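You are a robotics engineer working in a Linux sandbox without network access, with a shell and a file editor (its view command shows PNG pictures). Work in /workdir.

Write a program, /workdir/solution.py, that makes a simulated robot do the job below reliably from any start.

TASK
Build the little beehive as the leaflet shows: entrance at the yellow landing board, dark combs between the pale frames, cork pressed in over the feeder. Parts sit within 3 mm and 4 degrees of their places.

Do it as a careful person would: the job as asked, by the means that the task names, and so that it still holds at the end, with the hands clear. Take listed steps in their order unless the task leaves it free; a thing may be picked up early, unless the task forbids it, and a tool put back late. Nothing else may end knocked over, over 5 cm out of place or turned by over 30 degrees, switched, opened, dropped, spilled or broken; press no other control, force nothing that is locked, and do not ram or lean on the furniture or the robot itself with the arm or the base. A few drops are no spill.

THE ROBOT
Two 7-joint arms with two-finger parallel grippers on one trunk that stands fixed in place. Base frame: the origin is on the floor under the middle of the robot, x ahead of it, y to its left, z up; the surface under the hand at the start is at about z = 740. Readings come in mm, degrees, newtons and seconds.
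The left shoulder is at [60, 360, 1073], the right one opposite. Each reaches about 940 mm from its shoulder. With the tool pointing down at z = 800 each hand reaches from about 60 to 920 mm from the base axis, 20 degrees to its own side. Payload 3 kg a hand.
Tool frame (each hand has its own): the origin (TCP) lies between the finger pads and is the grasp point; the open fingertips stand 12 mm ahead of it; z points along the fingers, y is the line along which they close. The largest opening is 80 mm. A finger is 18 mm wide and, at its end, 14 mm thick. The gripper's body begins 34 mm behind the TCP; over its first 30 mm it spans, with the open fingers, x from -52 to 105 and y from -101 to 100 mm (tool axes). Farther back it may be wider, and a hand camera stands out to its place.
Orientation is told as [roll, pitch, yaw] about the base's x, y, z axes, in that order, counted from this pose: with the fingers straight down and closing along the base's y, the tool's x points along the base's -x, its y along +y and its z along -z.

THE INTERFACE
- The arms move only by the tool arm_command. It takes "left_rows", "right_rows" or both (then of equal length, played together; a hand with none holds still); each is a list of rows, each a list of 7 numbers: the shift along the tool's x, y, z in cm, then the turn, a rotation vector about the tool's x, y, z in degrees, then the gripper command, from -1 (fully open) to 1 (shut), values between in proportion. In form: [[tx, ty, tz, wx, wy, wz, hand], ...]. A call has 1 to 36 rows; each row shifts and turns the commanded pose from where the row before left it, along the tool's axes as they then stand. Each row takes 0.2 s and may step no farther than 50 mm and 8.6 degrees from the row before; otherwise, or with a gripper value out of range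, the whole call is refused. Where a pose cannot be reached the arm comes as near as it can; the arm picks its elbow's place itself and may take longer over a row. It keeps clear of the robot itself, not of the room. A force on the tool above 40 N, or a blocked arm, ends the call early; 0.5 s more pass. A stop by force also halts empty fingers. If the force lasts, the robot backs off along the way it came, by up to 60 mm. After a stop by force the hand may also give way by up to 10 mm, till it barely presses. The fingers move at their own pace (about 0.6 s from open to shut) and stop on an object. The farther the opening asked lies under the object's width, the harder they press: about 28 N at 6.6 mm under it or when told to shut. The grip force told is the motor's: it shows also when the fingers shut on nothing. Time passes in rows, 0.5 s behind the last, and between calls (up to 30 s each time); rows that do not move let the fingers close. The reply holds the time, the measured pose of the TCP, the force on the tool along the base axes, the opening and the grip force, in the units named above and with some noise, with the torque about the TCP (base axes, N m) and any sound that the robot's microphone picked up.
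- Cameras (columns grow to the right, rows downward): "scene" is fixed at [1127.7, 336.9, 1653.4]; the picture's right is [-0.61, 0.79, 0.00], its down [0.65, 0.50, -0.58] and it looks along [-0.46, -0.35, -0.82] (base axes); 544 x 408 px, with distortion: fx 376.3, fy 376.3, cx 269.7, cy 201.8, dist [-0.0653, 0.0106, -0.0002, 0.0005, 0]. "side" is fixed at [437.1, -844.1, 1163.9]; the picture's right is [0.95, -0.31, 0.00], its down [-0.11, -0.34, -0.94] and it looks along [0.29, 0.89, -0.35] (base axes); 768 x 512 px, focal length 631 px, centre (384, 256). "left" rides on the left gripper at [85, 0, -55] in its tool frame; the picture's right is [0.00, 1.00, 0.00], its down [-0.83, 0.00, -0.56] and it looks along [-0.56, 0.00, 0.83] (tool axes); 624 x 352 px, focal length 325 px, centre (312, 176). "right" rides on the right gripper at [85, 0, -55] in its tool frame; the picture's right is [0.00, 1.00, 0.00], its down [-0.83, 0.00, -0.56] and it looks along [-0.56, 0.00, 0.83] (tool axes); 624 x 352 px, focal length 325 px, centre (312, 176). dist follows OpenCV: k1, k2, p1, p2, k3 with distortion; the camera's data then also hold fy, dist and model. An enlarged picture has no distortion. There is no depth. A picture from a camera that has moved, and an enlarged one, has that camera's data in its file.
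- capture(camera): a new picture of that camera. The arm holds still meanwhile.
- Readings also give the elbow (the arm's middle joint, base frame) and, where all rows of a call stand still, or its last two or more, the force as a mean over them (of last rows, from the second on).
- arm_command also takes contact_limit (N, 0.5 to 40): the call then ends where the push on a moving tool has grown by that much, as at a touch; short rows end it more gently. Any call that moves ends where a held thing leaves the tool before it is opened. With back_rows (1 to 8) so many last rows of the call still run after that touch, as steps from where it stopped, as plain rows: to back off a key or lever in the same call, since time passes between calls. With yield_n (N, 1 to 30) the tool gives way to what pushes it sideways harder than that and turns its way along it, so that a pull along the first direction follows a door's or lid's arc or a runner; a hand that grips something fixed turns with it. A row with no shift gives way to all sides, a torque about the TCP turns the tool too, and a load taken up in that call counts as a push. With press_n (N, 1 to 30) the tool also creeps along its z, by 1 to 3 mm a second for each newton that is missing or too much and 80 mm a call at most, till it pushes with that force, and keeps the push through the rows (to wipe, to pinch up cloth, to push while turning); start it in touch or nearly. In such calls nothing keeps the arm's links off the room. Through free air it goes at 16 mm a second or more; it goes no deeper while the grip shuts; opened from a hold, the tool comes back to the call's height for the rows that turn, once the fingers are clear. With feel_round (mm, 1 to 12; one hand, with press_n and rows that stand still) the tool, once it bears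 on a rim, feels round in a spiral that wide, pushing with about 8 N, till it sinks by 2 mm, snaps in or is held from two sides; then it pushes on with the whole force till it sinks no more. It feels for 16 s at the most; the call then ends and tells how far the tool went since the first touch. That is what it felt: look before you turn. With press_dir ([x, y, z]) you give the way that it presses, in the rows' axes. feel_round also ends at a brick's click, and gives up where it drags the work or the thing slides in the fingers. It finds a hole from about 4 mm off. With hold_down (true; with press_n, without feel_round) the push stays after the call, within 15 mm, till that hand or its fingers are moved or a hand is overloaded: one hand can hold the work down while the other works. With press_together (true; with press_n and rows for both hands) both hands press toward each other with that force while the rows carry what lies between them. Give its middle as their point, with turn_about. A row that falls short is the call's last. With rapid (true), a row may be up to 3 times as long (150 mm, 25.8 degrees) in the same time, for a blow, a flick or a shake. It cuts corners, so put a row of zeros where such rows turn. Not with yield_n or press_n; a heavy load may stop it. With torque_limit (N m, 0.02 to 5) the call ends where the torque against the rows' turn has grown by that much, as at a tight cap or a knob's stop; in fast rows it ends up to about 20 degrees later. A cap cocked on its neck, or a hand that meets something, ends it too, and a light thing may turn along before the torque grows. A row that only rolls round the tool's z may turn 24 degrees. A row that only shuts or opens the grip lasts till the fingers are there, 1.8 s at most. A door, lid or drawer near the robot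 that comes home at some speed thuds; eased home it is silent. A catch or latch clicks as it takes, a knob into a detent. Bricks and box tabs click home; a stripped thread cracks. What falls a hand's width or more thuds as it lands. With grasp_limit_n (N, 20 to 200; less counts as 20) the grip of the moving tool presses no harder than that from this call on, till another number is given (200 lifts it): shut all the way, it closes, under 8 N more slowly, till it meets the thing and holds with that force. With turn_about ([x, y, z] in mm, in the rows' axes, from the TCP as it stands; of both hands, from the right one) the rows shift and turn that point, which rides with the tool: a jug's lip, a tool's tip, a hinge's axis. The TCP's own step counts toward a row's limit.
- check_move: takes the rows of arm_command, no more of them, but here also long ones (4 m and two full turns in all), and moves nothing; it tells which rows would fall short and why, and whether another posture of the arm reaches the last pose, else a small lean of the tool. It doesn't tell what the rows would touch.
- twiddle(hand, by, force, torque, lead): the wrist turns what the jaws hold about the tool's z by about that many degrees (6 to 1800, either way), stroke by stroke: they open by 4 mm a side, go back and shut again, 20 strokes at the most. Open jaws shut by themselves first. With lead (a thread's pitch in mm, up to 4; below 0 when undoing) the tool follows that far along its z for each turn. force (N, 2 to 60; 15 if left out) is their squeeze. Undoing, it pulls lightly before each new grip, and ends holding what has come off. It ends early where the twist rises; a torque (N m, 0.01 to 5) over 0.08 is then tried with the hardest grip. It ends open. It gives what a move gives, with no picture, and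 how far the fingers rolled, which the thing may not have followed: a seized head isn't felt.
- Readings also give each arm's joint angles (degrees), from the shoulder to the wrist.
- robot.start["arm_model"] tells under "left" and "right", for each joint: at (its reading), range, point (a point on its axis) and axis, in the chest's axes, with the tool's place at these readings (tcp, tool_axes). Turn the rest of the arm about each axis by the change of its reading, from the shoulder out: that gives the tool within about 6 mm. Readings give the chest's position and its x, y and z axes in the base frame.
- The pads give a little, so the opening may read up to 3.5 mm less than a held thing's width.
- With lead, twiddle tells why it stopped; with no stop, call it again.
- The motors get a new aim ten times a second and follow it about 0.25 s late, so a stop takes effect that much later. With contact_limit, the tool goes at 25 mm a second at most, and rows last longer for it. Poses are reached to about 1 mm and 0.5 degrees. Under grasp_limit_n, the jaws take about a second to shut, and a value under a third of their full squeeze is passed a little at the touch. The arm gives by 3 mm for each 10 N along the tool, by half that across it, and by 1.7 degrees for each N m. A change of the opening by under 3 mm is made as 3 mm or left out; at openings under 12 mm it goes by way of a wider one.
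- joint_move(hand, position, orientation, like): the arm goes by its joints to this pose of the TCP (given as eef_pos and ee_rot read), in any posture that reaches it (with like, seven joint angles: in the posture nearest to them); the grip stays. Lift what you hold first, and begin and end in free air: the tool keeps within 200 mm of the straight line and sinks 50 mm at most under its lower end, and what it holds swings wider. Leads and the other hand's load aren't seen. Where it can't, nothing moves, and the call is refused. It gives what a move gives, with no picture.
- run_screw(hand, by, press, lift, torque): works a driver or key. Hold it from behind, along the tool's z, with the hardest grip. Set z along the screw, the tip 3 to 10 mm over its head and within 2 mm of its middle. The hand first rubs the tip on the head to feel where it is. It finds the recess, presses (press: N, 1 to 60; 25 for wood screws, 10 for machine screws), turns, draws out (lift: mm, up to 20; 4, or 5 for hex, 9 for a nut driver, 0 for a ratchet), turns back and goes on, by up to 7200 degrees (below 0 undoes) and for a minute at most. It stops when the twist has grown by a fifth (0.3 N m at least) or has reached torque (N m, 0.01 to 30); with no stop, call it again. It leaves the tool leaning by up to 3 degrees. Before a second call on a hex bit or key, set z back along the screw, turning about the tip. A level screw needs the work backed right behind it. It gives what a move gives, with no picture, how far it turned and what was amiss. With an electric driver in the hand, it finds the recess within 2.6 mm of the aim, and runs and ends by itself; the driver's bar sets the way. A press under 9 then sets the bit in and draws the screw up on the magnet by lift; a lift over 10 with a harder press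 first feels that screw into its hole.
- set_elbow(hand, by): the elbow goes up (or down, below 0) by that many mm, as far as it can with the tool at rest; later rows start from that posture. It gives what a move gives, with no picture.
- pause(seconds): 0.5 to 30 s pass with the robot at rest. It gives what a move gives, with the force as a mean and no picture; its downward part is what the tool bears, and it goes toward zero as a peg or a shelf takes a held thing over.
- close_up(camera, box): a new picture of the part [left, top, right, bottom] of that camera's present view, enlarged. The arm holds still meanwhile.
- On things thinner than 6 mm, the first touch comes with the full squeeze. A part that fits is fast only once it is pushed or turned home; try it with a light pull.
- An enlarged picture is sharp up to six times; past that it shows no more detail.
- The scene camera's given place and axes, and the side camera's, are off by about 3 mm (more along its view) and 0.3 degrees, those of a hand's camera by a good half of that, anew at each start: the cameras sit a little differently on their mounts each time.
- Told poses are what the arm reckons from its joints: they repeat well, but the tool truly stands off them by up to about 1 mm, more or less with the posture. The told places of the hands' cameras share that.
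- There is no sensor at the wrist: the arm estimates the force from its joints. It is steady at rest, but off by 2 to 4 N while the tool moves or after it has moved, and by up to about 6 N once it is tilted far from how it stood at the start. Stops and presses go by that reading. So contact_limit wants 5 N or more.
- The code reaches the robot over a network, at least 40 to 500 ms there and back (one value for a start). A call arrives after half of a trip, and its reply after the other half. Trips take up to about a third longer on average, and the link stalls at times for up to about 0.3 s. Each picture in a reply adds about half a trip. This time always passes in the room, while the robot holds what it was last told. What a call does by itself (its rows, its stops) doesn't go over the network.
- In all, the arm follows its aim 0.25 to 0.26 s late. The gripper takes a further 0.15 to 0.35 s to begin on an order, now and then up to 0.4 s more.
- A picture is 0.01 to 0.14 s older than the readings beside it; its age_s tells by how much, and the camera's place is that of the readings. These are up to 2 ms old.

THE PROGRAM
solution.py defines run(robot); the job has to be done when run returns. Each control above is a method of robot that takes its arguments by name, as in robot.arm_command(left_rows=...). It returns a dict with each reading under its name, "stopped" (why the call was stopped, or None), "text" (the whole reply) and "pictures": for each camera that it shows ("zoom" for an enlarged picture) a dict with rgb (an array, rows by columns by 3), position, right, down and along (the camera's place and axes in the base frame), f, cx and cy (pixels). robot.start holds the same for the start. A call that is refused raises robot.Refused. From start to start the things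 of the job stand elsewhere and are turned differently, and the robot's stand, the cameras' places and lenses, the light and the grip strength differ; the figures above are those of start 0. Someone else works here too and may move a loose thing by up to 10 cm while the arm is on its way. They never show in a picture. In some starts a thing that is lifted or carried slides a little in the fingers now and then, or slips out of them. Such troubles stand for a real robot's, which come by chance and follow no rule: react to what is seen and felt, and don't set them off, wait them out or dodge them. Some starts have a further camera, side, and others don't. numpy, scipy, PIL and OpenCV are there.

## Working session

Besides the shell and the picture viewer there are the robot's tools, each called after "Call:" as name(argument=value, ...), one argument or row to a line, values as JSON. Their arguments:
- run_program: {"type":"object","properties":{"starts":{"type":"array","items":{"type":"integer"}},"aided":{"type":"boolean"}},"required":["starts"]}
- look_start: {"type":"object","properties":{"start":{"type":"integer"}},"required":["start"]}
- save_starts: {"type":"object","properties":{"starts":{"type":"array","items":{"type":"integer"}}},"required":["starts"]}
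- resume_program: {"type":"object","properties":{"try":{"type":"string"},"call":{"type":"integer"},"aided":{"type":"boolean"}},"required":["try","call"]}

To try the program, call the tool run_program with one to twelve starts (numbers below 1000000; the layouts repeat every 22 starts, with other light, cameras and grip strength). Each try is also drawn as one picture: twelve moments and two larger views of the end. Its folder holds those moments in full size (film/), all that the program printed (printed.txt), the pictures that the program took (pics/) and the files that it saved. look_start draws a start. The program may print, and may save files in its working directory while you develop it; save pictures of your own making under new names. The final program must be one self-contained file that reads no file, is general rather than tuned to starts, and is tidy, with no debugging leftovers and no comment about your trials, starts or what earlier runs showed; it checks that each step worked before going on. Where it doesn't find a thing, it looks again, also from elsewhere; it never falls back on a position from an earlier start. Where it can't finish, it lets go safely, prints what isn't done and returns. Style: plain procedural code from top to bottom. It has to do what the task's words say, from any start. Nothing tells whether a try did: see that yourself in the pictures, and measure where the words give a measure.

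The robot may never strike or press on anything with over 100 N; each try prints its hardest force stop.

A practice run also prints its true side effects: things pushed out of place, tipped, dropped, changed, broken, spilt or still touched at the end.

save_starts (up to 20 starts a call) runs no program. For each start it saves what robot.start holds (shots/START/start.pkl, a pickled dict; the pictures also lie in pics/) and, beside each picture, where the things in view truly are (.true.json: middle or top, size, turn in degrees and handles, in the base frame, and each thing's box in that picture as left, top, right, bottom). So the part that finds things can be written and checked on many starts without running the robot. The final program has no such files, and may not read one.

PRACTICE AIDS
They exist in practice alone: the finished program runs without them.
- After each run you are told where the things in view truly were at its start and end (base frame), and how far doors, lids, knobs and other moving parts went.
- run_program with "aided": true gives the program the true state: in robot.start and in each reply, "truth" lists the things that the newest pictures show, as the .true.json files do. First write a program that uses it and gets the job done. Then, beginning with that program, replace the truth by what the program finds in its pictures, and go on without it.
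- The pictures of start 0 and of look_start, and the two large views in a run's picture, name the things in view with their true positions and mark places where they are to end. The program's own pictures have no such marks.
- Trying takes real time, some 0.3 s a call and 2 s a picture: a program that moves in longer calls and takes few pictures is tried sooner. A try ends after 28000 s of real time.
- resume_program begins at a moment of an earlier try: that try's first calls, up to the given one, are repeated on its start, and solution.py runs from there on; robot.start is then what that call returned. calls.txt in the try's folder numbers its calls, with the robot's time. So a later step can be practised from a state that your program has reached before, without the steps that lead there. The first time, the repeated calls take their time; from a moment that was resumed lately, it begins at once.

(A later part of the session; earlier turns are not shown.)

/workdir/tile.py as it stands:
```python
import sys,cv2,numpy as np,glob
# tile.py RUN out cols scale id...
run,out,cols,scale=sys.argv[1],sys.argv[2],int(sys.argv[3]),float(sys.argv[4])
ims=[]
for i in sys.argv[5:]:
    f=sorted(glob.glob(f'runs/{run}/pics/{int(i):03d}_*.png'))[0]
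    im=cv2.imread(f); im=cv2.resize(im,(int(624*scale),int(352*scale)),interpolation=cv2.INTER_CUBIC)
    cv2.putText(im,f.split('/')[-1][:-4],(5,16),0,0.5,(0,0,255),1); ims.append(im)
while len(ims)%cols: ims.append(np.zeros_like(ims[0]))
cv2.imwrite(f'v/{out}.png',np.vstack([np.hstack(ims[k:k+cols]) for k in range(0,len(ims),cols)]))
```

```bash
cd /workdir; for s in 1074 1076 1079 1077 1075; do echo "=== $s"; sed -n '/PLAN/,$p' runs/078_start$s/printed.txt | grep -v -E '^  #|option|joints|reach every|measure|way out' | cut -c1-170 | head -40; done
```

```text
=== 1074
PLAN 0 face 1 cross False [-60. -46.  22.   0.   0.  -0.]
#69 STEP long wall 2
#69 RECOVER long wall 2
#77 hive left [ 666.9    9.6  740.    -0.    -0.  -100. ] 0.77
#77 locate long wall 2 [ 728.2   57.   775.2  -84.7   -0.5 -100.3] 0.77 
#83 locate long wall 2 [ 727.9   56.7  774.3  -84.7   -0.3 -100.2] 0.86 
#83 proper inf [  0.    3.5 -20.  180.    0.  180. ] [0. 0. 0. 0. 0. 0.] 16.00 0.00
#83 makeshift 300
#83 proper inf [  0.    3.5 -20.  180.    0.  180. ] [0. 0. 0. 0. 0. 0.] 16.00 0.00
#83 makeshift 300
#83 slide out [675.  10. 740.   0.   0. -15.] 70.00
#96 hive left [674.7   9.1 739.9  -0.    0.  -15.2] 0.86
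#96 locate long wall 2 [627.3  77.3 774.8 -85.   -0.  -15.1] 0.81 
#96 proper inf [  0.    3.5 -20.  180.    0.  180. ] [0. 0. 0. 0. 0. 0.] 16.00 0.00
#96 makeshift 300
#96 proper inf [  0.    3.5 -20.  180.    0.  180. ] [0. 0. 0. 0. 0. 0.] 16.00 0.00
#96 makeshift 300
#96 slide out [665.  10. 740.   0.   0. -15.] 65.00
#96 slide 30 [671.4  10.8 786.7 180.    0.   74.9] [623.2  23.9 786.7 180.    0.   74.9]
#111 hive left [675.    9.2 739.9  -0.    0.  -15.3] 0.83
#111 locate long wall 2 [583.7  88.8 774.5 -85.3  -0.2 -15. ] 0.83 
#111 proper inf [  0.    3.5 -20.  180.    0.  180. ] [0. 0. 0. 0. 0. 0.] 16.00 0.00
#111 makeshift 104.85 [-75.    0.  -91.    0.   37.5   0. ] [0. 0. 0. 0. 0. 0.] 16.00 0.00 None
#121 meeting -11.90 [ 632.8   85.8 1111.7   54.7  -63.1 -147.1] [ 643.2   -9.  1071.7  -47.8  -60.1  128.1] [  0.    3.5 -20.  180.    0.   -0. ]
#128 refused
#135 offered [-1.09  0.72 -0.7   0.54  0.17  0.1 ] 0.95
#147 STEP floor
#149 confirm floor [674.7   9.6 739.9   0.    0.  -15.3] 0.91 [675.    9.2 740.    0.    0.  -15.3]
#151 confirm floor [674.7   9.8 740.    0.    0.  -15.2] 0.94 [674.7   9.6 740.    0.    0.  -15.3]
#161 hive left [665.8  10.5 740.2   0.    0.  -99.7] 0.88
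#164 hive left [665.7  10.6 740.2   0.    0.  -99.7] 0.92
#169 hive left [663.9  10.1 740.2   0.    0.  -99.8] 0.92
#169 entered [ 0.69  1.11 91.17 -0.11  0.67  0.14]
#170 down [ 1.32  1.09  0.57 -0.01  0.37  0.24]
#175 hive left [664.6   9.  739.9  -0.    0.  -99.5] 0.88
#175 seat long wall 2 0.93
DONE
                                                                                                                                                                          
=== 1076
PLAN 0 face -1 cross False [38. 46. 22.  0.  0. -0.]
#69 STEP long wall 2
#69 RECOVER long wall 2
#77 hive left [689.7  -1.3 739.9   0.    0.  -99.6] 0.80
#77 locate long wall 2 [631.6 -24.6 764.8  89.5  -0.1 -99.1] 0.75 
#83 locate long wall 2 [631.5 -24.2 765.3  89.1  -0.  -99.1] 0.85 
#83 proper inf [  0.    3.5 -20.  180.    0.  180. ] [0. 0. 0. 0. 0. 0.] 16.00 0.00
#83 makeshift 300
#83 proper inf [  0.    3.5 -20.  180.    0.  180. ] [0. 0. 0. 0. 0. 0.] 16.00 0.00
#83 makeshift 300
#83 slide out [ 665.   10.  740.    0.    0. -165.] 60.00
#96 hive left [ 665.    10.2  740.    -0.     0.  -164.8] 0.82
#96 locate long wall 2 [ 620.8   53.7  764.8   89.4    0.2 -163.6] 0.81 
#96 proper inf [  0.    3.5 -20.  180.    0.  180. ] [0. 0. 0. 0. 0. 0.] 16.00 0.00
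#96 makeshift 300
#96 proper inf [  0.    3.5 -20.  180.    0.  180. ] [0. 0. 0. 0. 0. 0.] 16.00 0.00
#96 makeshift 300
#96 slide out [ 665.   10.  740.    0.    0. -165.] 60.00
#96 slide 80 [669.2  13.2 781.1 180.    0.  106.4] [616.1  -1.2 781.1 180.    0.  106.4]
#111 hive left [ 665.    10.2  740.     0.     0.  -164.9] 0.90
#111 locate long wall 2 [ 572.8   39.6  765.    89.4    0.1 -163.8] 0.80 
#111 proper inf [  0.    3.5 -20.  180.    0.  180. ] [0. 0. 0. 0. 0. 0.] 16.00 0.00
#111 makeshift 117.02 [ 74.4   3.5 -17.  180.    7.5   0. ] [0. 0. 0. 0. 0. 0.] 16.00 0.00 [ 665.6  207.2  828.  -180.     7.5  150. ]
#139 hive left [ 672.6   12.4  740.     0.     0.  -167. ] 0.81
#139 neighbour entrance wall [710.4 280.9 854.8  -0.8   0.   95.1] 0.96 False
#139 neighbour vent wall [762.  285.8 854.8  -1.    0.   94.9] 0.82 False
#139 neighbour cork [626.5 174.5 740.    0.    0.  120.2] 0.86 False
#139 locate long wall 2 [730.9 172.5 845.3  -0.1   0.1 150. ] 0.86 
#139 proper 31.73 [  0.    3.5 -20.  180.    0.  180. ] [0. 0. 0. 0. 0. 0.] 16.00 0.00
#150 STEP floor
#154 confirm floor [ 672.1   13.   740.     0.     0.  -167. ] 0.90 [ 672.6   12.4  740.     0.     0.  -167. ]
#156 confirm floor [ 672.2   13.1  740.     0.    -0.  -167. ] 0.96 [ 672.1   13.   740.     0.     0.  -167. ]
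#165 hive right [682.   -0.8 739.8   0.    0.  -99.9] 0.82
#168 hive right [682.   -0.8 739.7   0.    0.  -99.9] 0.82
#173 hive right [680.8  -1.6 739.7   0.   -0.  -99.6] 0.86
#173 entered [-0.74  1.57 90.06  0.1  -0.07 -0.24]
#174 down [-1.19  1.13  0.85  0.2  -0.07 -0.24]
#179 hive right [683.8  -2.1 739.5  -0.   -0.  -99.6] 0.84
#179 seat long wall 2 0.43
DONE
=== 1079
PLAN 0 face 1 cross True [45. 11. 22.  0.  0. 96.]
#69 STEP long wall 1
#69 RECOVER long wall 1
#77 hive left [666.   -1.  739.8  -0.   -0.  -99.9] 0.79
#77 locate long wall 1 [677.3  63.7 775.4 -83.9   0.1  -4.9] 0.81 
#77 proper inf [  0.    3.5 -20.  180.    0.  180. ] [0. 0. 0. 0. 0. 0.] 16.00 0.00
#77 makeshift 300
#77 proper inf [  0.    3.5 -20.  180.    0.  180. ] [0. 0. 0. 0. 0. 0.] 16.00 0.00
#77 makeshift 300
#77 slide out [625.   0. 740.   0.   0. -95.] 65.00
#90 hive left [625.    0.6 739.9  -0.   -0.  -95.1] 0.88
#90 locate long wall 1 [628.5  67.  775.  -84.2  -0.1   0.2] 0.81 
#90 proper inf [  0.    3.5 -20.  180.    0.  180. ] [0. 0. 0. 0. 0. 0.] 16.00 0.00
#90 makeshift 300
#90 proper inf [  0.    3.5 -20.  180.    0.  180. ] [0. 0. 0. 0. 0. 0.] 16.00 0.00
#90 makeshift 300
#90 slide out [625.    0.  740.    0.    0.  -95.3] 65.00
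#90 slide 30 [628.7  10.2 788.6 180.  -20.   90.2] [563.7  10.  788.6 180.  -20.   90.2]
#105 hive left [624.9   0.6 739.8   0.   -0.  -95. ] 0.84
#105 locate long wall 1 [623.7  68.9 775.  -84.2  -0.2   1.8] 0.86 
#105 proper inf [  0.    3.5 -20.  180.    0.  180. ] [0. 0. 0. 0. 0. 0.] 16.00 0.00
#105 makeshift 300
#105 proper inf [  0.    3.5 -20.  180.    0.  180. ] [0. 0. 0. 0. 0. 0.] 16.00 0.00
#105 makeshift 300
#105 slide out [635.    0.  740.    0.    0.  -96.8] 60.00
#105 slide 30 [625.5  12.1 788.7 180.  -20.   91.8] [565.5  10.3 788.7 180.  -20.   91.8]
#120 hive left [625.4   0.9 739.9   0.   -0.  -95. ] 0.82
#120 locate long wall 1 [623.2  71.4 775.4 -84.2  -0.3   2.6] 0.86 
#120 proper inf [  0.    3.5 -20.  180.    0.  180. ] [0. 0. 0. 0. 0. 0.] 16.00 0.00
#120 makeshift 300
#120 proper inf [  0.    3.5 -20.  180.    0.  180. ] [0. 0. 0. 0. 0. 0.] 16.00 0.00
#120 makeshift 300
#120 slide out [635.    0.  740.    0.    0.  -97.6] 60.00
#120 slide 80 [636.5   7.5 789.7 180.  -20.   70.1] [576.6   4.8 789.7 180.  -20.   70.1]
#135 hive left [625.5   0.9 739.9  -0.    0.  -95. ] 0.84
#135 locate long wall 1 [568.5  67.  777.4 -84.2   0.1   2.9] 0.66 
#141 locate long wall 1 [568.7  67.8 774.6 -83.8  -0.1   2.9] 0.97 
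#141 proper inf [  0.    3.5 -20.  180.    0.  180. ] [0. 0. 0. 0. 0. 0.] 16.00 0.00
#141 makeshift 105.72 [-75.    0.  -55.    0.   67.5   0. ] [0. 0. 0. 0. 0. 0.] 16.00 0.00 None
#151 meeting -21.60 [ 624.7   52.8 1123.7   28.8  -39.9 -115. ] [ 643.2   -9.  1071.7  -47.8  -60.1  128.1] [  0.    3.5 -20.  180.    0.   -0. ]
=== 1077
PLAN 0 face -1 cross False [-2. 46. 22.  0.  0.  0.]
#69 STEP long wall 1
#69 RECOVER long wall 1
#77 hive left [ 687.2   10.2  740.    -0.     0.  -100. ] 0.88
#77 locate long wall 1 [636.2  22.4 764.7  89.4  -0.3 -99.8] 0.79 
#77 proper inf [  0.    3.5 -20.  180.    0.  180. ] [0. 0. 0. 0. 0. 0.] 16.00 0.00
#77 makeshift 300
#77 proper inf [  0.    3.5 -20.  180.    0.  180. ] [0. 0. 0. 0. 0. 0.] 16.00 0.00
#77 makeshift 300
#77 slide out [635.  -20.  740.    0.    0.  -90.2] 60.00
#90 hive left [635.8 -19.7 740.   -0.    0.  -90.4] 0.87
#90 neighbour comb 1 [ 618.3 -164.1  839.2   -0.1    0.  -178.9] 0.85 False
#90 locate long wall 1 [583.1 -16.3 764.7  89.5  -0.1 -90.3] 0.81 
#90 proper inf [  0.    3.5 -20.  180.    0.  180. ] [0. 0. 0. 0. 0. 0.] 16.00 0.00
#90 makeshift 300
#90 proper inf [  0.    3.5 -20.  180.    0.  180. ] [0. 0. 0. 0. 0. 0.] 16.00 0.00
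#90 makeshift 300
#90 slide out [635. -20. 740.   0.   0. -90.] 60.00
#90 slide 30 [621.7 -16.5 781.  180.    0.   67.2] [581.7 -16.3 781.  180.    0.   67.2]
#105 hive left [619.2 -21.  740.   -0.    0.  -90.1] 0.51
#105 neighbour comb 1 [ 618.5 -164.2  839.1    0.3    0.  -179.2] 0.90 False
#105 locate long wall 1 [561.  -17.7 764.7  89.5  -0.1 -90.2] 0.80 
#105 proper inf [  0.    3.5 -20.  180.    0.  180. ] [0. 0. 0. 0. 0. 0.] 16.00 0.00
#105 makeshift 300
#105 proper inf [  0.    3.5 -20.  180.    0.  180. ] [0. 0. 0. 0. 0. 0.] 16.00 0.00
#105 makeshift 300
#105 slide out [615. -20. 740.   0.   0. -90.] 55.00
#105 slide 30 [643.5 -18.  780.6 180.    0.   89.8] [593.5 -17.9 780.6 180.    0.   89.8]
#120 hive left [617.8 -20.5 740.   -0.   -0.  -89.6] 0.28
#120 hive left [573.2 -21.7 740.   -0.    0.  -90.1] 0.83
#120 neighbour comb 1 [ 618.3 -164.1  839.     0.6    0.  -179.2] 0.86 False
#120 locate long wall 1 [520.4 -18.3 764.6  89.7   0.1 -90.1] 0.80 
#120 proper inf [  0.    3.5 -20.  180.    0.  180. ] [0. 0. 0. 0. 0. 0.] 16.00 0.00
#120 makeshift 300
#120 proper inf [  0.    3.5 -20.  180.    0.  180. ] [0. 0. 0. 0. 0. 0.] 16.00 0.00
#120 makeshift 300
#120 slide out [685.   0. 740.   0.   0. -90.] 60.00
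#120 slide 30 [586.9 -18.4 780.8 180.    0.   89.9] [546.9 -18.4 780.8 180.    0.   89.9]
#135 hive left [558.3 -23.7 740.   -0.    0.  -86.6] 0.38
#135 hive left [541.6 -21.9 739.8  -0.    0.  -90.1] 0.77
=== 1075
PLAN 0 face -1 cross False [41. 46. 22.  0.  0. -1.]
#69 STEP long wall 1
#69 RECOVER long wall 1
#77 hive left [668.7   8.2 740.    0.    0.  -99.1] 0.49
#77 hive left [668.7   8.2 740.    0.    0.  -99.1] 0.49
#77 locate long wall 1 [ 688.   -30.4  861.5   10.4   -0.8 -100.1] 0.00 
#86 hive right [668.2   8.6 739.8  -0.    0.  -98.9] 0.82
#86 neighbour feeder [ 621.9 -310.7  838.8    0.5    0.   176.8] 0.84 False
#86 neighbour comb 1 [ 624.9 -260.5  838.8   -0.6   -0.1   -3.2] 0.90 False
#86 neighbour comb 2 [ 627.3 -210.6  838.8   -0.3    0.   176.7] 0.85 False
#86 locate long wall 1 [ 686.9  -31.6  863.8   11.5   -1.2 -101.5] 0.00 
#93 hive left [668.4   8.5 740.1  -0.   -0.  -99.1] 0.81
#93 neighbour cork [600.2 195.1 740.   -0.   -0.   46.1] 0.75 False
#93 locate long wall 1 [ 599.1  296.9  840.   -70.3   61.  -130.6] 0.21 
#102 locate long wall 1 [688.5 -40.4 877.   12.    0.6 -98.7] 0.00 
#111 locate long wall 1 [ 688.7  -37.9  866.     9.1    2.6 -103.2] 0.00 
#120 neighbour pale frame 1 [ 618.  -359.9  838.7    1.2   -0.   176.8] 0.80 False
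#120 neighbour pale frame 2 [ 615.  -409.7  838.6   -1.     0.    -3.2] 0.76 False
#120 locate long wall 1 [ 686.   -35.1  864.1   10.4    0.9 -101.1] 0.00 
#126 locate long wall 1 [677.8 -27.8 860.4  10.3  -1.6 -96.7] 0.00 
#135 neighbour cover [ 696.   457.9  851.2 -115.1    5.1   84.3] 0.26 True
#135 locate long wall 1 [551.2 608.3 828.4 -71.4 -58.4  23.3] 0.28 
#141 locate long wall 1 [829.3 658.9 759.3 -82.   -0.9  35.6] 0.24 
Stopped: the long wall 1 is not to be found
Not fitted: long wall 1, long wall 2, entrance wall, vent wall, feeder, comb 1, comb 2, pale frame 1, pale frame 2, cover, cork, roof
                                                                                                                                                                          
```

```bash
cd /workdir && for s in 1072 1073 1078; do echo "=== $s"; sed -n '/PLAN/,$p' runs/078_start$s/printed.txt | grep -v -E '^  #|option|joints|reach every|measure|proper inf|makeshift 300|neighbour' | cut -c1-150 | head -42; done
```

```text
=== 1072
PLAN 0 face -1 cross False [-37.  46.  22.   0.   0.  -0.]
#69 STEP long wall 1
#69 RECOVER long wall 1
#77 hive left [666.2   9.4 739.8  -0.    0.  -99.9] 0.84
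#77 locate long wall 1 [ 620.4   52.4  764.9   89.4   -0.1 -100.1] 0.76 
#83 locate long wall 1 [ 620.4   52.7  764.9   89.7   -0.  -100.1] 0.83 
#83 way out [  66.03  -99.94  125.    208.03   -9.94   60.     69.97   80.06   95.   1257.97  170.06   60.     65.97 -100.07  125.    207.97  -10.07  
#83 slide out [ 675.   10.  740.    0.    0. -165.] 125.00
#96 hive left [ 674.2   11.8  739.9   -0.     0.  -165. ] 0.83
#96 locate long wall 1 [ 695.    72.7  765.    89.3    0.3 -166. ] 0.79 
#96 way out [  33.52 -164.97  125.    175.52  -74.97   60.    102.48   15.03   95.   1105.48  105.03   60.     33.02 -165.96  125.    175.02  -75.96  
#96 slide out [ 665.   10.  740.    0.    0. -165.] 125.00
#96 slide 80 [ 707.7   21.7  781.1 -180.     0.   104. ] [ 639.8    4.7  781.1 -180.     0.   104. ]
#111 hive left [ 672.9   11.4  740.1   -0.     0.  -165. ] 0.81
#111 locate long wall 1 [ 664.3   64.   765.4   89.4   -0.  -165.8] 0.82 
#111 way out [  27.52 -164.95   95.    145.52  -74.95   60.    108.48   15.05  125.    300.48  105.05   60.     27.1  -165.8    95.     65.1   -75.8  
#111 slide out [ 665.   10.  740.    0.    0. -165.] 95.00
#111 slide 80 [ 688.9   16.   781.4 -180.     0.   104.2] [ 621.    -1.1  781.4 -180.     0.   104.2]
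#126 hive left [ 670.7   10.1  739.9   -0.    -0.  -165.1] 0.33
#126 hive left [ 646.1    3.5  740.2   -0.     0.  -164.7] 0.82
#126 locate long wall 1 [ 637.1   56.3  765.3   89.4    0.  -165.5] 0.83 
#126 way out [  27.66 -164.68   95.    115.66  -74.68   60.    108.34   15.32  125.    290.34  105.32   60.     27.25 -165.5    95.     65.25  -75.5  
#126 slide out [ 685.   10.  740.    0.    0. -165.] 95.00
#126 slide 80 [661.8   8.4 781.3 180.    0.  104.5] [594.   -9.1 781.3 180.    0.  104.5]
#141 hive left [ 636.4   -0.2  739.9   -0.     0.  -164.4] 0.83
#141 locate long wall 1 [ 627.3   52.4  765.3   89.3   -0.  -165.2] 0.82 
#141 way out [  27.81 -164.38   95.    145.81  -74.38   60.    108.19   15.62  125.    300.19  105.62   60.     27.38 -165.23   95.     65.38  -75.23 
#141 slide out [ 685.   10.  740.    0.    0. -165.] 95.00
#141 slide 80 [652.3   4.7 781.1 180.    0.  104.8] [584.7 -13.2 781.1 180.    0.  104.8]
#156 hive left [ 627.    -3.7  740.    -0.     0.  -164. ] 0.81
#156 locate long wall 1 [ 617.2   48.9  765.3   89.4    0.  -164.9] 0.82 
#156 way out [  27.99 -164.02   95.     76.99  -74.02   65.    108.01   15.98  125.    255.01  105.98   60.     27.56 -164.88   95.     65.56  -74.88 
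#156 slide out [ 685.   10.  740.    0.    0. -165.] 95.00
#156 slide 80 [642.5   1.3 781.3 180.    0.  105.1] [574.9 -17.  781.3 180.    0.  105.1]
#171 hive left [ 617.4   -7.7  740.     0.     0.  -163.7] 0.83
#171 locate long wall 1 [ 607.7   45.   764.8   89.7    0.1 -164.6] 0.82 
#171 way out [  28.15 -163.71   95.    166.15  -73.71   60.    107.85   16.29  125.    289.85  106.29   60.     27.72 -164.57   95.     66.72  -74.57 
#171 slide out [ 685.   10.  740.    0.    0. -165.] 95.00
#171 slide 80 [637.  -15.9 781.  180.    0.  105.4] [569.5 -34.6 781.  180.    0.  105.4]
#186 hive left [ 605.   -12.6  740.1   -0.     0.  -163.8] 0.83
#186 locate long wall 1 [ 595.4   40.1  764.9   89.6   -0.  -164.7] 0.82 
#186 way out [  28.1  -163.79   95.    146.1   -73.79   60.    107.9    16.21  125.    289.9   106.21   60.     27.67 -164.66   95.     65.67  -74.66 
=== 1073
PLAN 0 face 1 cross False [  5. -46.  22.   0.   0.  -1.]
#69 STEP long wall 2
#69 RECOVER long wall 2
#77 hive left [666.8 -19.7 740.   -0.    0.  -99.8] 0.82
#77 locate long wall 2 [714.3 -31.4 775.7 -83.3  -0.3 -97.8] 0.87 
#77 way out [ 58.12 -99.77  85.   244.12  -9.77  65.    77.88  80.23 135.   287.88 170.23  60.    59.1  -97.8   85.   100.1   -7.8   65.   166.9   82.
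#77 slide out [ 675.   10.  740.    0.    0. -165.] 85.00
#90 hive left [ 676.2   11.1  739.9    0.     0.  -165. ] 0.83
#90 locate long wall 2 [ 687.   -36.3  775.6  -83.2    0.4 -162.6] 0.91 
#90 way out [  25.49 -165.03   85.     71.49  -75.03   65.    125.51   14.97  135.    244.51  104.97   55.     27.72 -162.55   90.     67.72  -72.55  
#90 slide out [ 665.   10.  740.    0.    0. -165.] 85.00
#90 slide 80 [704.6  24.4 786.4 180.    0.  107.4] [637.    6.3 786.4 180.    0.  107.4]
#105 hive left [ 675.2   10.4  739.9    0.     0.  -165. ] 0.89
#105 locate long wall 2 [ 675.2  -40.   775.1  -83.7    0.4 -162.2] 0.97 
#105 way out [  23.49 -165.02   75.    961.49  -75.02   65.    172.51   14.98  145.    505.51  104.98   60.     24.9  -162.21   75.    822.9   -72.21 
#105 slide out [ 665.   10.  740.    0.    0. -165.] 75.00
#105 slide 80 [692.4  20.9 786.4 180.    0.  107.8] [624.8   2.8 786.4 180.    0.  107.8]
#120 hive left [ 668.6    7.3  740.    -0.     0.  -165. ] 0.89
#120 locate long wall 2 [ 668.1  -41.8  775.2  -83.7    0.4 -161.1] 0.97 
#120 way out [  23.49 -165.01   75.    971.49  -75.01   65.    397.51   14.99  145.    479.51  104.99   55.     25.43 -161.13   75.    828.43  -71.13 
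#120 slide out [ 665.   10.  740.    0.    0. -165.] 75.00
#120 slide 80 [685.5  15.6 786.9 180.    0.  108.9] [617.9  -2.5 786.9 180.    0.  108.9]
#135 hive left [ 663.4    4.9  739.8    0.     0.  -165.1] 0.88
#135 locate long wall 2 [ 663.   -44.   775.6  -83.6    0.3 -161.3] 0.98 
#135 way out [  23.46 -165.08   75.    976.46  -75.08   65.    357.54   14.92  145.    469.54  104.92   55.     25.36 -161.28   75.    818.36  -71.28 
#135 slide out [ 665.   10.  740.    0.    0. -165.] 75.00
#135 slide 80 [680.6  13.3 787.1 180.    0.  108.7] [617.8  -3.4 787.1 180.    0.  108.7]
#150 hive left [ 654.7    1.2  739.8    0.     0.  -165. ] 0.88
#150 locate long wall 2 [ 654.4  -47.6  775.6  -83.8    0.3 -161.1] 0.98 
#150 way out [  23.5  -165.01   75.    971.5   -75.01   65.    397.5    14.99  145.    469.5   104.99   55.     25.43 -161.14   75.    818.43  -71.14 
#150 slide out [ 685.   10.  740.    0.    0. -165.] 75.00
#150 slide 80 [671.8   9.8 787.1 180.    0.  108.9] [604.1  -8.3 787.1 180.    0.  108.9]
#165 hive left [ 649.9   -0.3  740.    -0.     0.  -165.1] 0.86
#165 locate long wall 2 [ 649.7  -49.5  775.3  -83.7    0.4 -161.3] 0.95 
#165 way out [  23.45 -165.1    75.    941.45  -75.1    65.    352.55   14.9   145.    479.55  104.9    55.     25.37 -161.25   75.    793.37  -71.25 
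#165 slide out [ 685.   10.  740.    0.    0. -165.] 75.00
#165 slide 80 [667.2   7.9 786.9 180.    0.  108.7] [599.6 -10.1 786.9 180.    0.  108.7]
#180 hive left [ 643.2   -3.9  740.     0.     0.  -165.2] 0.88
#180 locate long wall 2 [ 642.6  -52.9  775.4  -83.5    0.4 -161.2] 0.97 
#180 way out [  23.41 -165.18   75.    936.41  -75.18   65.    387.59   14.82  145.    484.59  104.82   55.     25.41 -161.19   75.    828.41  -71.19 
#180 slide out [ 685.   10.  740.    0.    0. -165.] 75.00
#180 slide 80 [660.    4.5 787.  180.    0.  108.8] [597.2 -12.2 787.  180.    0.  108.8]
=== 1078
PLAN 1 face -1 cross False [ -34.  -46.   22.   -0.   -0. -180.]
#97 STEP long wall 1
#97 RECOVER long wall 1
#105 hive left [636.5 -12.1 740.   -0.    0.  -97.4] 0.83
#105 locate long wall 1 [694.7  14.8 782.9  79.4   0.   85.2] 0.75 
#111 locate long wall 1 [694.8  14.9 782.3  79.4  -0.   85.2] 0.86 
#111 way out [  66.29  -97.43  120.   1148.29   -7.43   55.     68.71   82.57   95.    571.71  172.57   35.     67.38   85.24   95.    606.38  175.24 
#111 slide out [ 685.  -10.  740.    0.    0. -165.] 120.00
#124 hive left [ 685.6   -9.1  739.8   -0.     0.  -164.1] 0.86
#124 locate long wall 1 [733.  -51.8 782.6  79.8  -0.2  18.6] 0.81 
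#124 way out [  32.95 -164.09  120.   1410.95  -74.09   60.    103.05   15.91  100.    616.05  105.91   40.    100.7    18.6    95.    633.7   108.6  
#124 slide out [ 665.   10.  740.    0.    0. -165.] 120.00
#137 hive left [ 666.1    9.2  739.8   -0.     0.  -164.7] 0.86
#137 locate long wall 1 [712.8 -33.8 781.5  80.3  -0.2  17.9] 0.81 
#137 way out [  32.67 -164.65  120.   1535.67  -74.65   60.    102.33   15.35   95.    600.33  105.35   35.    101.07   17.85   95.    645.07  107.85 
#137 slide out [ 665.   10.  740.    0.    0. -165.] 120.00
#138 slide 80 [697.9  12.4 789.9 180.    0.  -72.1] [630.4  -6.1 789.9 180.    0.  -72.1]
#156 hive left [ 651.5    1.1  739.9    0.    -0.  -168.9] 0.39
#156 hive left [ 640.8    1.6  739.8   -0.     0.  -166.2] 0.82
#156 locate long wall 1 [658.7 -49.1 765.3  89.5  -0.2  14.9] 0.85 
#156 way out [  26.89 -166.21   95.    279.89  -76.21   60.    109.11   13.79  125.    611.11  103.79   35.    108.54   14.92  125.    641.54  104.92 
#156 slide out [ 685.   10.  740.    0.    0. -165.] 95.00
#157 slide 80 [657.8   0.9 781.6 180.    0.  -75.1] [589.8 -15.8 781.6 180.    0.  -75.1]
#175 hive left [ 642.6   -1.4  740.     0.     0.  -166.6] 0.20
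#175 hive left [ 597.3  -10.4  739.9   -0.     0.  -169.3] 0.85
#175 locate long wall 1 [612.6 -62.  765.3  89.6  -0.2  11.9] 0.83 
#175 way out [  25.36 -169.28   95.    303.36  -79.28   60.    110.64   10.72  125.    602.64  100.72   35.    110.05   11.9   125.    612.05  101.9  
#175 slide out [ 685.   10.  740.    0.    0. -165.] 95.00
#176 slide 30 [614.4 -12.1 781.6 180.    0.  -78.1] [545.6 -25.1 781.6 180.    0.  -78.1]
#194 hive left [ 587.6  -26.   740.     0.    -0.  -175.8] 0.32
#194 hive left [ 538.   -14.7  740.     0.     0.  -177.3] 0.49
#194 locate long wall 1 [553.9 -68.2 759.3  89.1  -4.9   4. ] 0.75 
#200 locate long wall 1 [553.9 -67.8 759.1  89.   -5.1   4. ] 0.81 
#200 makeshift 121.76 [-78.    0.  -54.6 180.  -82.5   0. ] [0. 0. 0. 0. 0. 0.] 16.00 0.00 None
#203 reach left hand would fall short: row 2, 3 (row 2: the arm would meet the robot's body; short by 58.0 mm and 0.0 degrees; another posture of the 
Setback: the left arm would fall short
#212 hive left [ 586.8  -18.2  740.     0.     0.  -177.1] 0.31
#212 hive left [ 547.4  -13.6  740.1   -0.     0.  -178.3] 0.46
#212 locate long wall 1 [553.7 -68.8 759.6  89.   -5.1   4.1] 0.74 
#218 locate long wall 1 [553.8 -67.6 759.3  89.1  -5.1   4.1] 0.79 
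#218 makeshift 137.84 [-78.    0.  -54.6 180.   82.5 180. ] [0. 0. 0. 0. 0. 0.] 16.00 0.00 None
#221 reach left hand would fall short: row 2, 3 (row 2: the arm would meet the robot's body; short by 58.0 mm and 0.0 degrees; another posture of the 
```

```bash
cd /workdir && sed -n '/PLAN/,$p' runs/078_start1075/printed.txt | head -12 | cut -c1-170; ls runs/078_start1075/film; ls runs/078_start1075/pics | grep png | tail -28 | tr '\n' ' '
```

```text
PLAN 0 face -1 cross False [41. 46. 22.  0.  0. -1.]
  #66 t231.8 l n30 [ 692.9  -35.5  961.4   10.9   -0.1 -100.3] err [ 0.5 -0.2 -0.4  0.1 -0.  -0.3] F [-0.1  0.   0.8] w 15.8 
  #67 t237.3 l n16 [ 692.5  -35.2  846.6   11.    -0.1 -100.8] err [ 0.7 -0.6 -0.7 -0.  -0.1  0.2] F [-1.2 -0.2 -0.1] w 15.8 
  #68 t238.8 l n1 [ 692.3  -35.2  846.2   10.9   -0.1 -100.9] err [ 0.7 -0.9 -0.4  0.1 -0.2  0.3] F [-2.1  0.3 -1.2] w 49.6 
  #69 t241.9 l n12 [ 681.1  -33.8  905.1   10.9   -0.1 -100.8] err [ 0.  -0.7 -0.3  0.1 -0.1  0.2] F [-1.1  0.7  0.7] w 49.6 
#69 STEP long wall 1
#69 RECOVER long wall 1
  #70 t244.2 l n8 [ 681.6  -33.   980.1   10.9   -0.1 -100.8] err [ 0.9 -0.4 -0.2  0.1 -0.1  0.2] F [ 0.1 -0.9 -1. ] w 49.6 
  #71 t248.1 r n16 [ 470.5 -520.5 1129.2    0.1   -0.1   -0.1] err [-0.5 -0.5  0.8 -0.1 -0.1  0.1] F [0.7 0.8 0. ] w 80.0 
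  #72 t251.6 l n12 [ 741.9   48.8 1084.6    0.2   -2.9 -130.1] err [-0.1 -0.4 -0.4 -0.2  0.1  0.1] F [-1.2 -0.3 -0.3] w 79.6 
  #74 t256.4 l n18 [ 661.1   -5.7 1099.2    0.    11.   -50.3] err [ 0.5 -0.6  0.1 -0.1  0.   0.3] F [-1.1 -0.1 -0.5] w 79.6 
  #76 t261.5 l n20 [ 583.1 -116.3 1067.4    0.2  -11.2   35. ] err [-0.   0.8  0.1 -0.2 -0.2 -0. ] F [-1.8 -0.3 -0.9] w 79.6 
00_0s.png
01_39s.png
02_89s.png
03_109s.png
04_144s.png
05_173s.png
06_209s.png
07_244s.png
08_313s.png
09_433s.png
10_551s.png
11_640s.png
079_left.png 094_left.png 096_left.png 099_left.png 105_right.png 107_right.png 110_right.png 114_left.png 116_left.png 118_left.png 124_right.png 126_right.png 128_right.png 134_left.png 136_left.png 138_left.png 144_right.png 146_right.png 148_right.png 151_right.png 153_right.png 155_right.png 161_left.png 163_left.png 165_left.png 168_left.png 170_left.png 172_left.png 
```

```bash
cd /workdir && python3 tile.py 078_start1075 a 2 1 79 96 && python3 - <<'E'
import cv2, numpy as np
a=cv2.imread('/workdir/v/a.png')
f=[cv2.resize(cv2.imread(f'/workdir/runs/078_start1075/film/{n}.png'),(624,468)) for n in ('07_244s','08_313s')]
cv2.imwrite('/workdir/v/a.png', np.vstack([a,np.hstack(f)]))
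E
```

```text
(no output)
```

View /workdir/v/a.png

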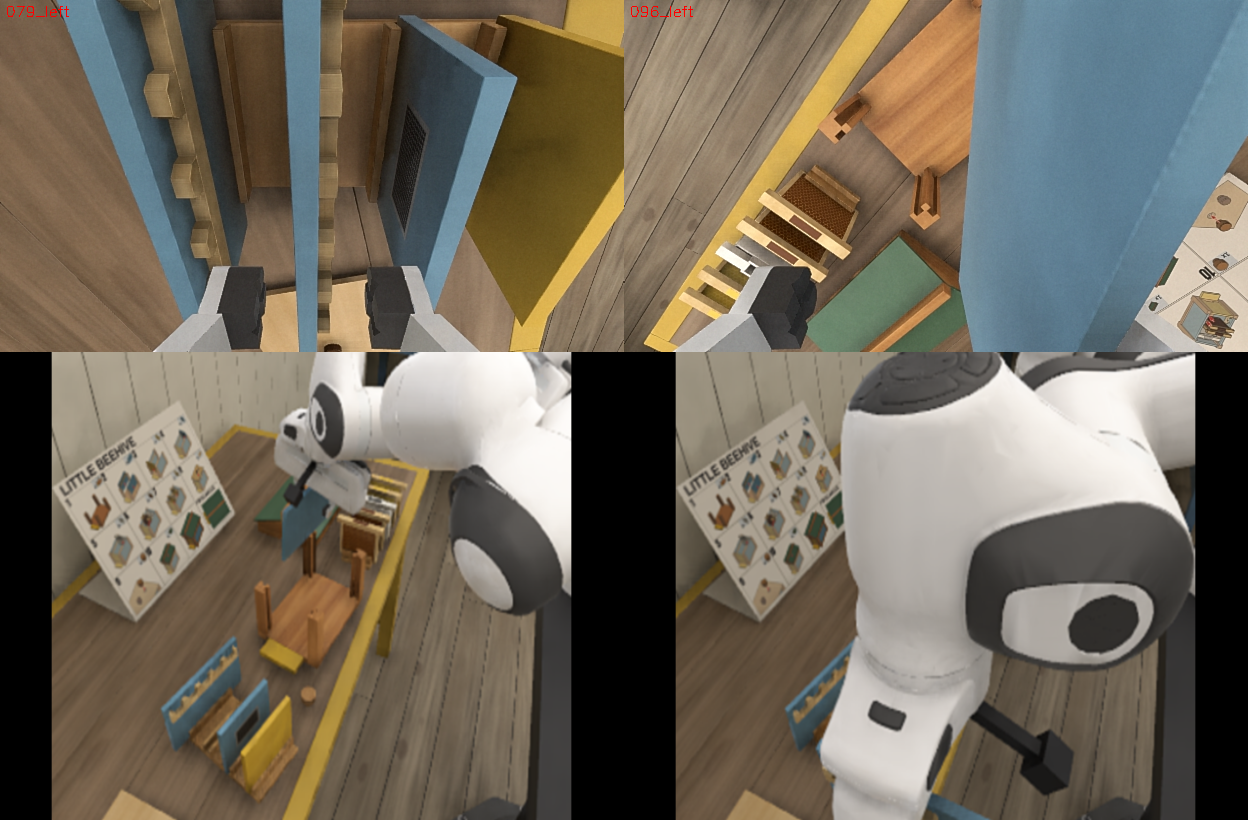

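```bash
cd /workdir
diff src_ctx14/7_recover.py src/7_recover.py | head -150; sed -n '/^def plan_nudge/,/^def hindrance/p' src_ctx14/7_recover.py
```

```text
64c64,65
<         costs += np.min([effort(side, places["floor"] @ seat @ options) for seat in seats], axis=0)
---
>         hive = pose((665, 10, TABLE), yaw=square()) if overreach(places["floor"]) > 0 else places["floor"]     # once drawn back
>         costs += np.min([effort(side, hive @ seat @ options) for seat in seats], axis=0)
273c274,275
<     x, z, yaw, pitch = grid([0, -12, 12, -35, 35], [0, -12, 12, -30, 30], np.arange(0, 360, 22.5), [0, -20, 20, -38, 38]).T
---
>     yaws = direction(T[:3, 0]) + np.arange(0, 360, 22.5)
>     x, z, yaw, pitch = grid([0, -12, 12, -35, 35, -60, 60], [0, -4, 4, -8, 8, -14, 14, -30, 30], yaws, [0, -20, 20, -38, 38]).T
284,286c286,291
< def plan_slide(side, name):
<     """For a way to the table's edge: the fingers' opening, the tool's poses along its first stretch, and what the part sweeps."""
<     chart, slope = relief([name], 4), angle_of(abs(places[name][2, 1]))
---
> def plan_slide(side, name, ways=()):
>     """The fingers' opening, the tool's poses along the first stretch of a way, and what the part sweeps on all of it.
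> 
>     Unless ways are given, it is one to the table's edge.
>     """
>     chart, slope = relief([name], 2 if ways else 4), angle_of(abs(places[name][2, 1]))
297c302
<     for motions, lengths in zip(*slide_ways(side, name, chart)):
---
>     for motions, lengths in ways or zip(*slide_ways(side, name, chart)):
334,335c339,340
< def plan_nudge(side, name):
<     """The tool's pose behind a part and the way to push it, toward where it has the most room."""
---
> def plan_nudge(side, name, yaws):
>     """The tool's pose behind a part and the way to push it: that one of the headings which leads to the most room."""
338c343
<     ways = turns(grid([0], [0], direction(places[name][:3, 0]) + np.arange(0, 360, 22.5)))[:, :3, 0]
---
>     ways = turns(grid([0], [0], yaws))[:, :3, 0]
343,346c348,354
<         chosen = dice.integers(len(ways), size=count)
<         tips = dice.choice(points, count) + dice.uniform((-6, -6, -9), (6, 6, -5), (count, 3))
<         tools = (shifts(tips - 25 * ways[chosen]) @ turns(dice.uniform(-1, 1, (count, 3)) * (40, 40, 0))
<                  @ turns(dice.uniform(0, 360, (count, 1)) * (0, 0, 1)) @ DOWN @ shift(z=-12))
---
>         chosen = dice.integers(len(ways), size=20 * count)
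>         tips = dice.choice(points, len(chosen)) + dice.uniform((-6, -6, -9), (6, 6, -5), (len(chosen), 3)) - 21 * ways[chosen]
>         free = np.flatnonzero(height_over(relief([], 8), tips) > 1)[:count]
>         chosen, tips = chosen[free], tips[free]
>         leans = 8 * dice.integers(-5, 6, (len(free), 3)) * (dice.random((len(free), 3)) < (0.6, 1, 0))
>         tools = (shifts(tips) @ turns(np.outer(np.take(yaws, chosen), (0, 0, 1))) @ turns(leans)
>                  @ turns(np.outer(30 * dice.integers(12, size=len(free)), (0, 0, 1))) @ DOWN @ shift(z=-12))
358c366
< def nudge(robot, side, T, way):
---
> def nudge(robot, side, T, way, length=55):
365c373
<         move(robot, side, shift(*55 * way) @ T, step=4, contact_limit=10)
---
>         move(robot, side, shift(*length * way) @ T, step=4, contact_limit=10)
368a377,412
> def way_out(name):
>     """For a part that lies flat on the hive's floor: the best heading to slide it out, and how far it may go without falling."""
>     core = middle(name) + 0.9 * (apply(places[name], shape_of(name)["points"]) - middle(name))
>     loose = set(places) - {"floor", *built}
>     chart, options = relief(loose, 0), []
>     for yaw in grid([heading(places["floor"]), direction(places[name][:3, 0])], np.arange(0, 360, 90)).sum(1):
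>         steps = np.outer(np.arange(0, 300, 5), pose(yaw=yaw)[:3, 0])
>         borne = abs(height_over(chart, (*middle(name)[:2], TABLE + 19) + steps)) < 2
>         if not borne[0] or abs(places[name][2, 1]) < 0.9 or middle(name)[2] > TABLE + 45:
>             return None
>         steps = steps[:max(1, borne.argmin() - 3)]
>         blocked = np.sum(gap(core + steps[:, None] + (0, 0, 3), loose) < -1)
>         options.append((5 * blocked + len(steps) + 0.5 * abs(wrap(yaw - 180)), yaw, norm(steps[-1])))
>     trace("way out", np.array(options).ravel())
>     return min(options)[1:]
> 
> 
> def slide_out(robot, side, name, yaw, length):
>     """Turns the hive till a part's way out leads over the table's edge, or else moves the part along that way."""
>     was, lengths = places["floor"], np.arange(5, length + 1, 5)
>     goal = square() + np.clip(heading(was) + wrap(180 - yaw) - square(), -75, 75)
>     drag = max(drags(np.arange(615, 690, 10), [goal], [name]), key=lambda drag: drag[1] - drag[0][0])[2]
>     trace("slide out", drag[-1], length)
>     if abs(goal - heading(was)) > 15 or was[0, 3] - drag[-1][0, 3] > 15:
>         draw(robot, side, *over_handle(robot, side, goal - heading(was)), drag)
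>         places[name] = places["floor"] @ inv(was) @ places[name]
>         return
>     for each in (side, OTHER[side]) if length > 10 else ():
>         if way := plan_slide(each, name, [(shifts(np.outer(lengths, pose(yaw=yaw)[:3, 0])), lengths)]):
>             stand_back(robot, OTHER[each])
>             return slide(robot, each, name, *way[:2])
>     if length <= 10 or not (push := plan_nudge(side, name, [yaw])):
>         raise GiveUp(f"the {name} cannot be got out of the hive")
>     nudge(robot, side, *push, min(55, length + 10))
> 
> 
387c431,433
<     way = plan_slide(side, name)
---
>     if name in WALLS + FRAMES and (out := way_out(name)):
>         return slide_out(robot, side, name, *out)
>     way, yaws = plan_slide(side, name), direction(places[name][:3, 0]) + np.arange(0, 360, 22.5)
390c436
<     if not way and (tries < 2 or not other) and (push := plan_nudge(side, name)):
---
>     if not way and (tries < 2 or not other) and (push := plan_nudge(side, name, yaws)):
401a448,456
> def way_to_take(side, name, seats):
>     """The hand that is to take a part as it lies, and its proper grasp or else its makeshift, if there is one."""
>     between = abs(middle(name)[1]) < 150 and hands[OTHER[side]]["calibrated"]
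>     for each in (side, OTHER[side]) if between else (side,):
>         if way := proper_grasp(each, name, seats) or makeshift(each, name):
>             return each, way
>     return side, None
> 
> 
419,429c474,475
<             if way := proper_grasp(side, name, seats):
<                 seize(robot, side, name, *way)
<                 break
<             if way := makeshift(side, name):
<                 seize(robot, side, name, *way[:3])
<                 if way[3] is None:
<                     hand_over(robot, side)
<                     side = OTHER[side]
<                     break
<                 stand_down(robot, side, way[3])
<             else:
---
>             side, way = way_to_take(side, name, seats)
>             if not way:
430a477,486
>                 continue
>             stand_back(robot, OTHER[side])
>             seize(robot, side, name, *way[:3])
>             if len(way) == 3:
>                 break
>             if way[3] is None:
>                 hand_over(robot, side)
>                 side = OTHER[side]
>                 break
>             stand_down(robot, side, way[3])
448,449d503
<             if seats:
<                 keep_in_reach(robot, side)
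451a506,507
>             if seats:
>                 keep_in_reach(robot, side)
def plan_nudge(side, name):
    """The tool's pose behind a part and the way to push it, toward where it has the most room."""
    dice, count = np.random.default_rng(len(hands[side]["failed"])), 6000
    points, chart, whole = apply(places[name], shape_of(name)["points"]), relief([name], 2), relief([], 2)
    ways = turns(grid([0], [0], direction(places[name][:3, 0]) + np.arange(0, 360, 22.5)))[:, :3, 0]
    crowding = np.array([400 * np.mean([height_over(chart, points + ahead * way) < -3 for ahead in (20, 40)])
                         + 100 * np.mean(height_over(relief([name], 60), points + 40 * way) < -3)
                         + 0.5 * abs(middle(name)[0] + 40 * way[0] - 700) for way in ways])
    for _ in range(6):
        chosen = dice.integers(len(ways), size=count)
        tips = dice.choice(points, count) + dice.uniform((-6, -6, -9), (6, 6, -5), (count, 3))
        tools = (shifts(tips - 25 * ways[chosen]) @ turns(dice.uniform(-1, 1, (count, 3)) * (40, 40, 0))
                 @ turns(dice.uniform(0, 360, (count, 1)) * (0, 0, 1)) @ DOWN @ shift(z=-12))
        prices = crowding[chosen] + abs(np.cross(tips - middle(name), ways[chosen])[:, 2]) + 0.5 * lean(tools)
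        best = np.argsort(prices)
        for ground, ahead in ((whole, 0), (chart, 20), (chart, 40), (chart, 55)):
            best = best[height_over(ground, apply(tools[best], hand_points(0)) + ahead * ways[chosen[best], None]).min(1) > 1]
        prices = prices[best[:100]] + effort(side, tools[best[:100]])
        trace("nudges", prices.min(initial=np.inf))
        if prices.min(initial=np.inf) < TOO_HARD:
            return tools[best[prices.argmin()]], ways[chosen[best[prices.argmin()]]]
    return None


def nudge(robot, side, T, way):
    """Pushes with the shut fingers from T."""
    trace("nudge", T, way)
    hands[side]["grip"] = 1.0
    hands[side]["failed"].append(T)
    reach(robot, side, shift(z=40) @ T, T)
    if move(robot, side, T, step=5, contact_limit=7):
        move(robot, side, shift(*55 * way) @ T, step=4, contact_limit=10)
    move(robot, side, shift(*(0, 0, 45) - 4 * way) @ hands[side]["aim"], step=10)


def hindrance(side, name, points, within):
```

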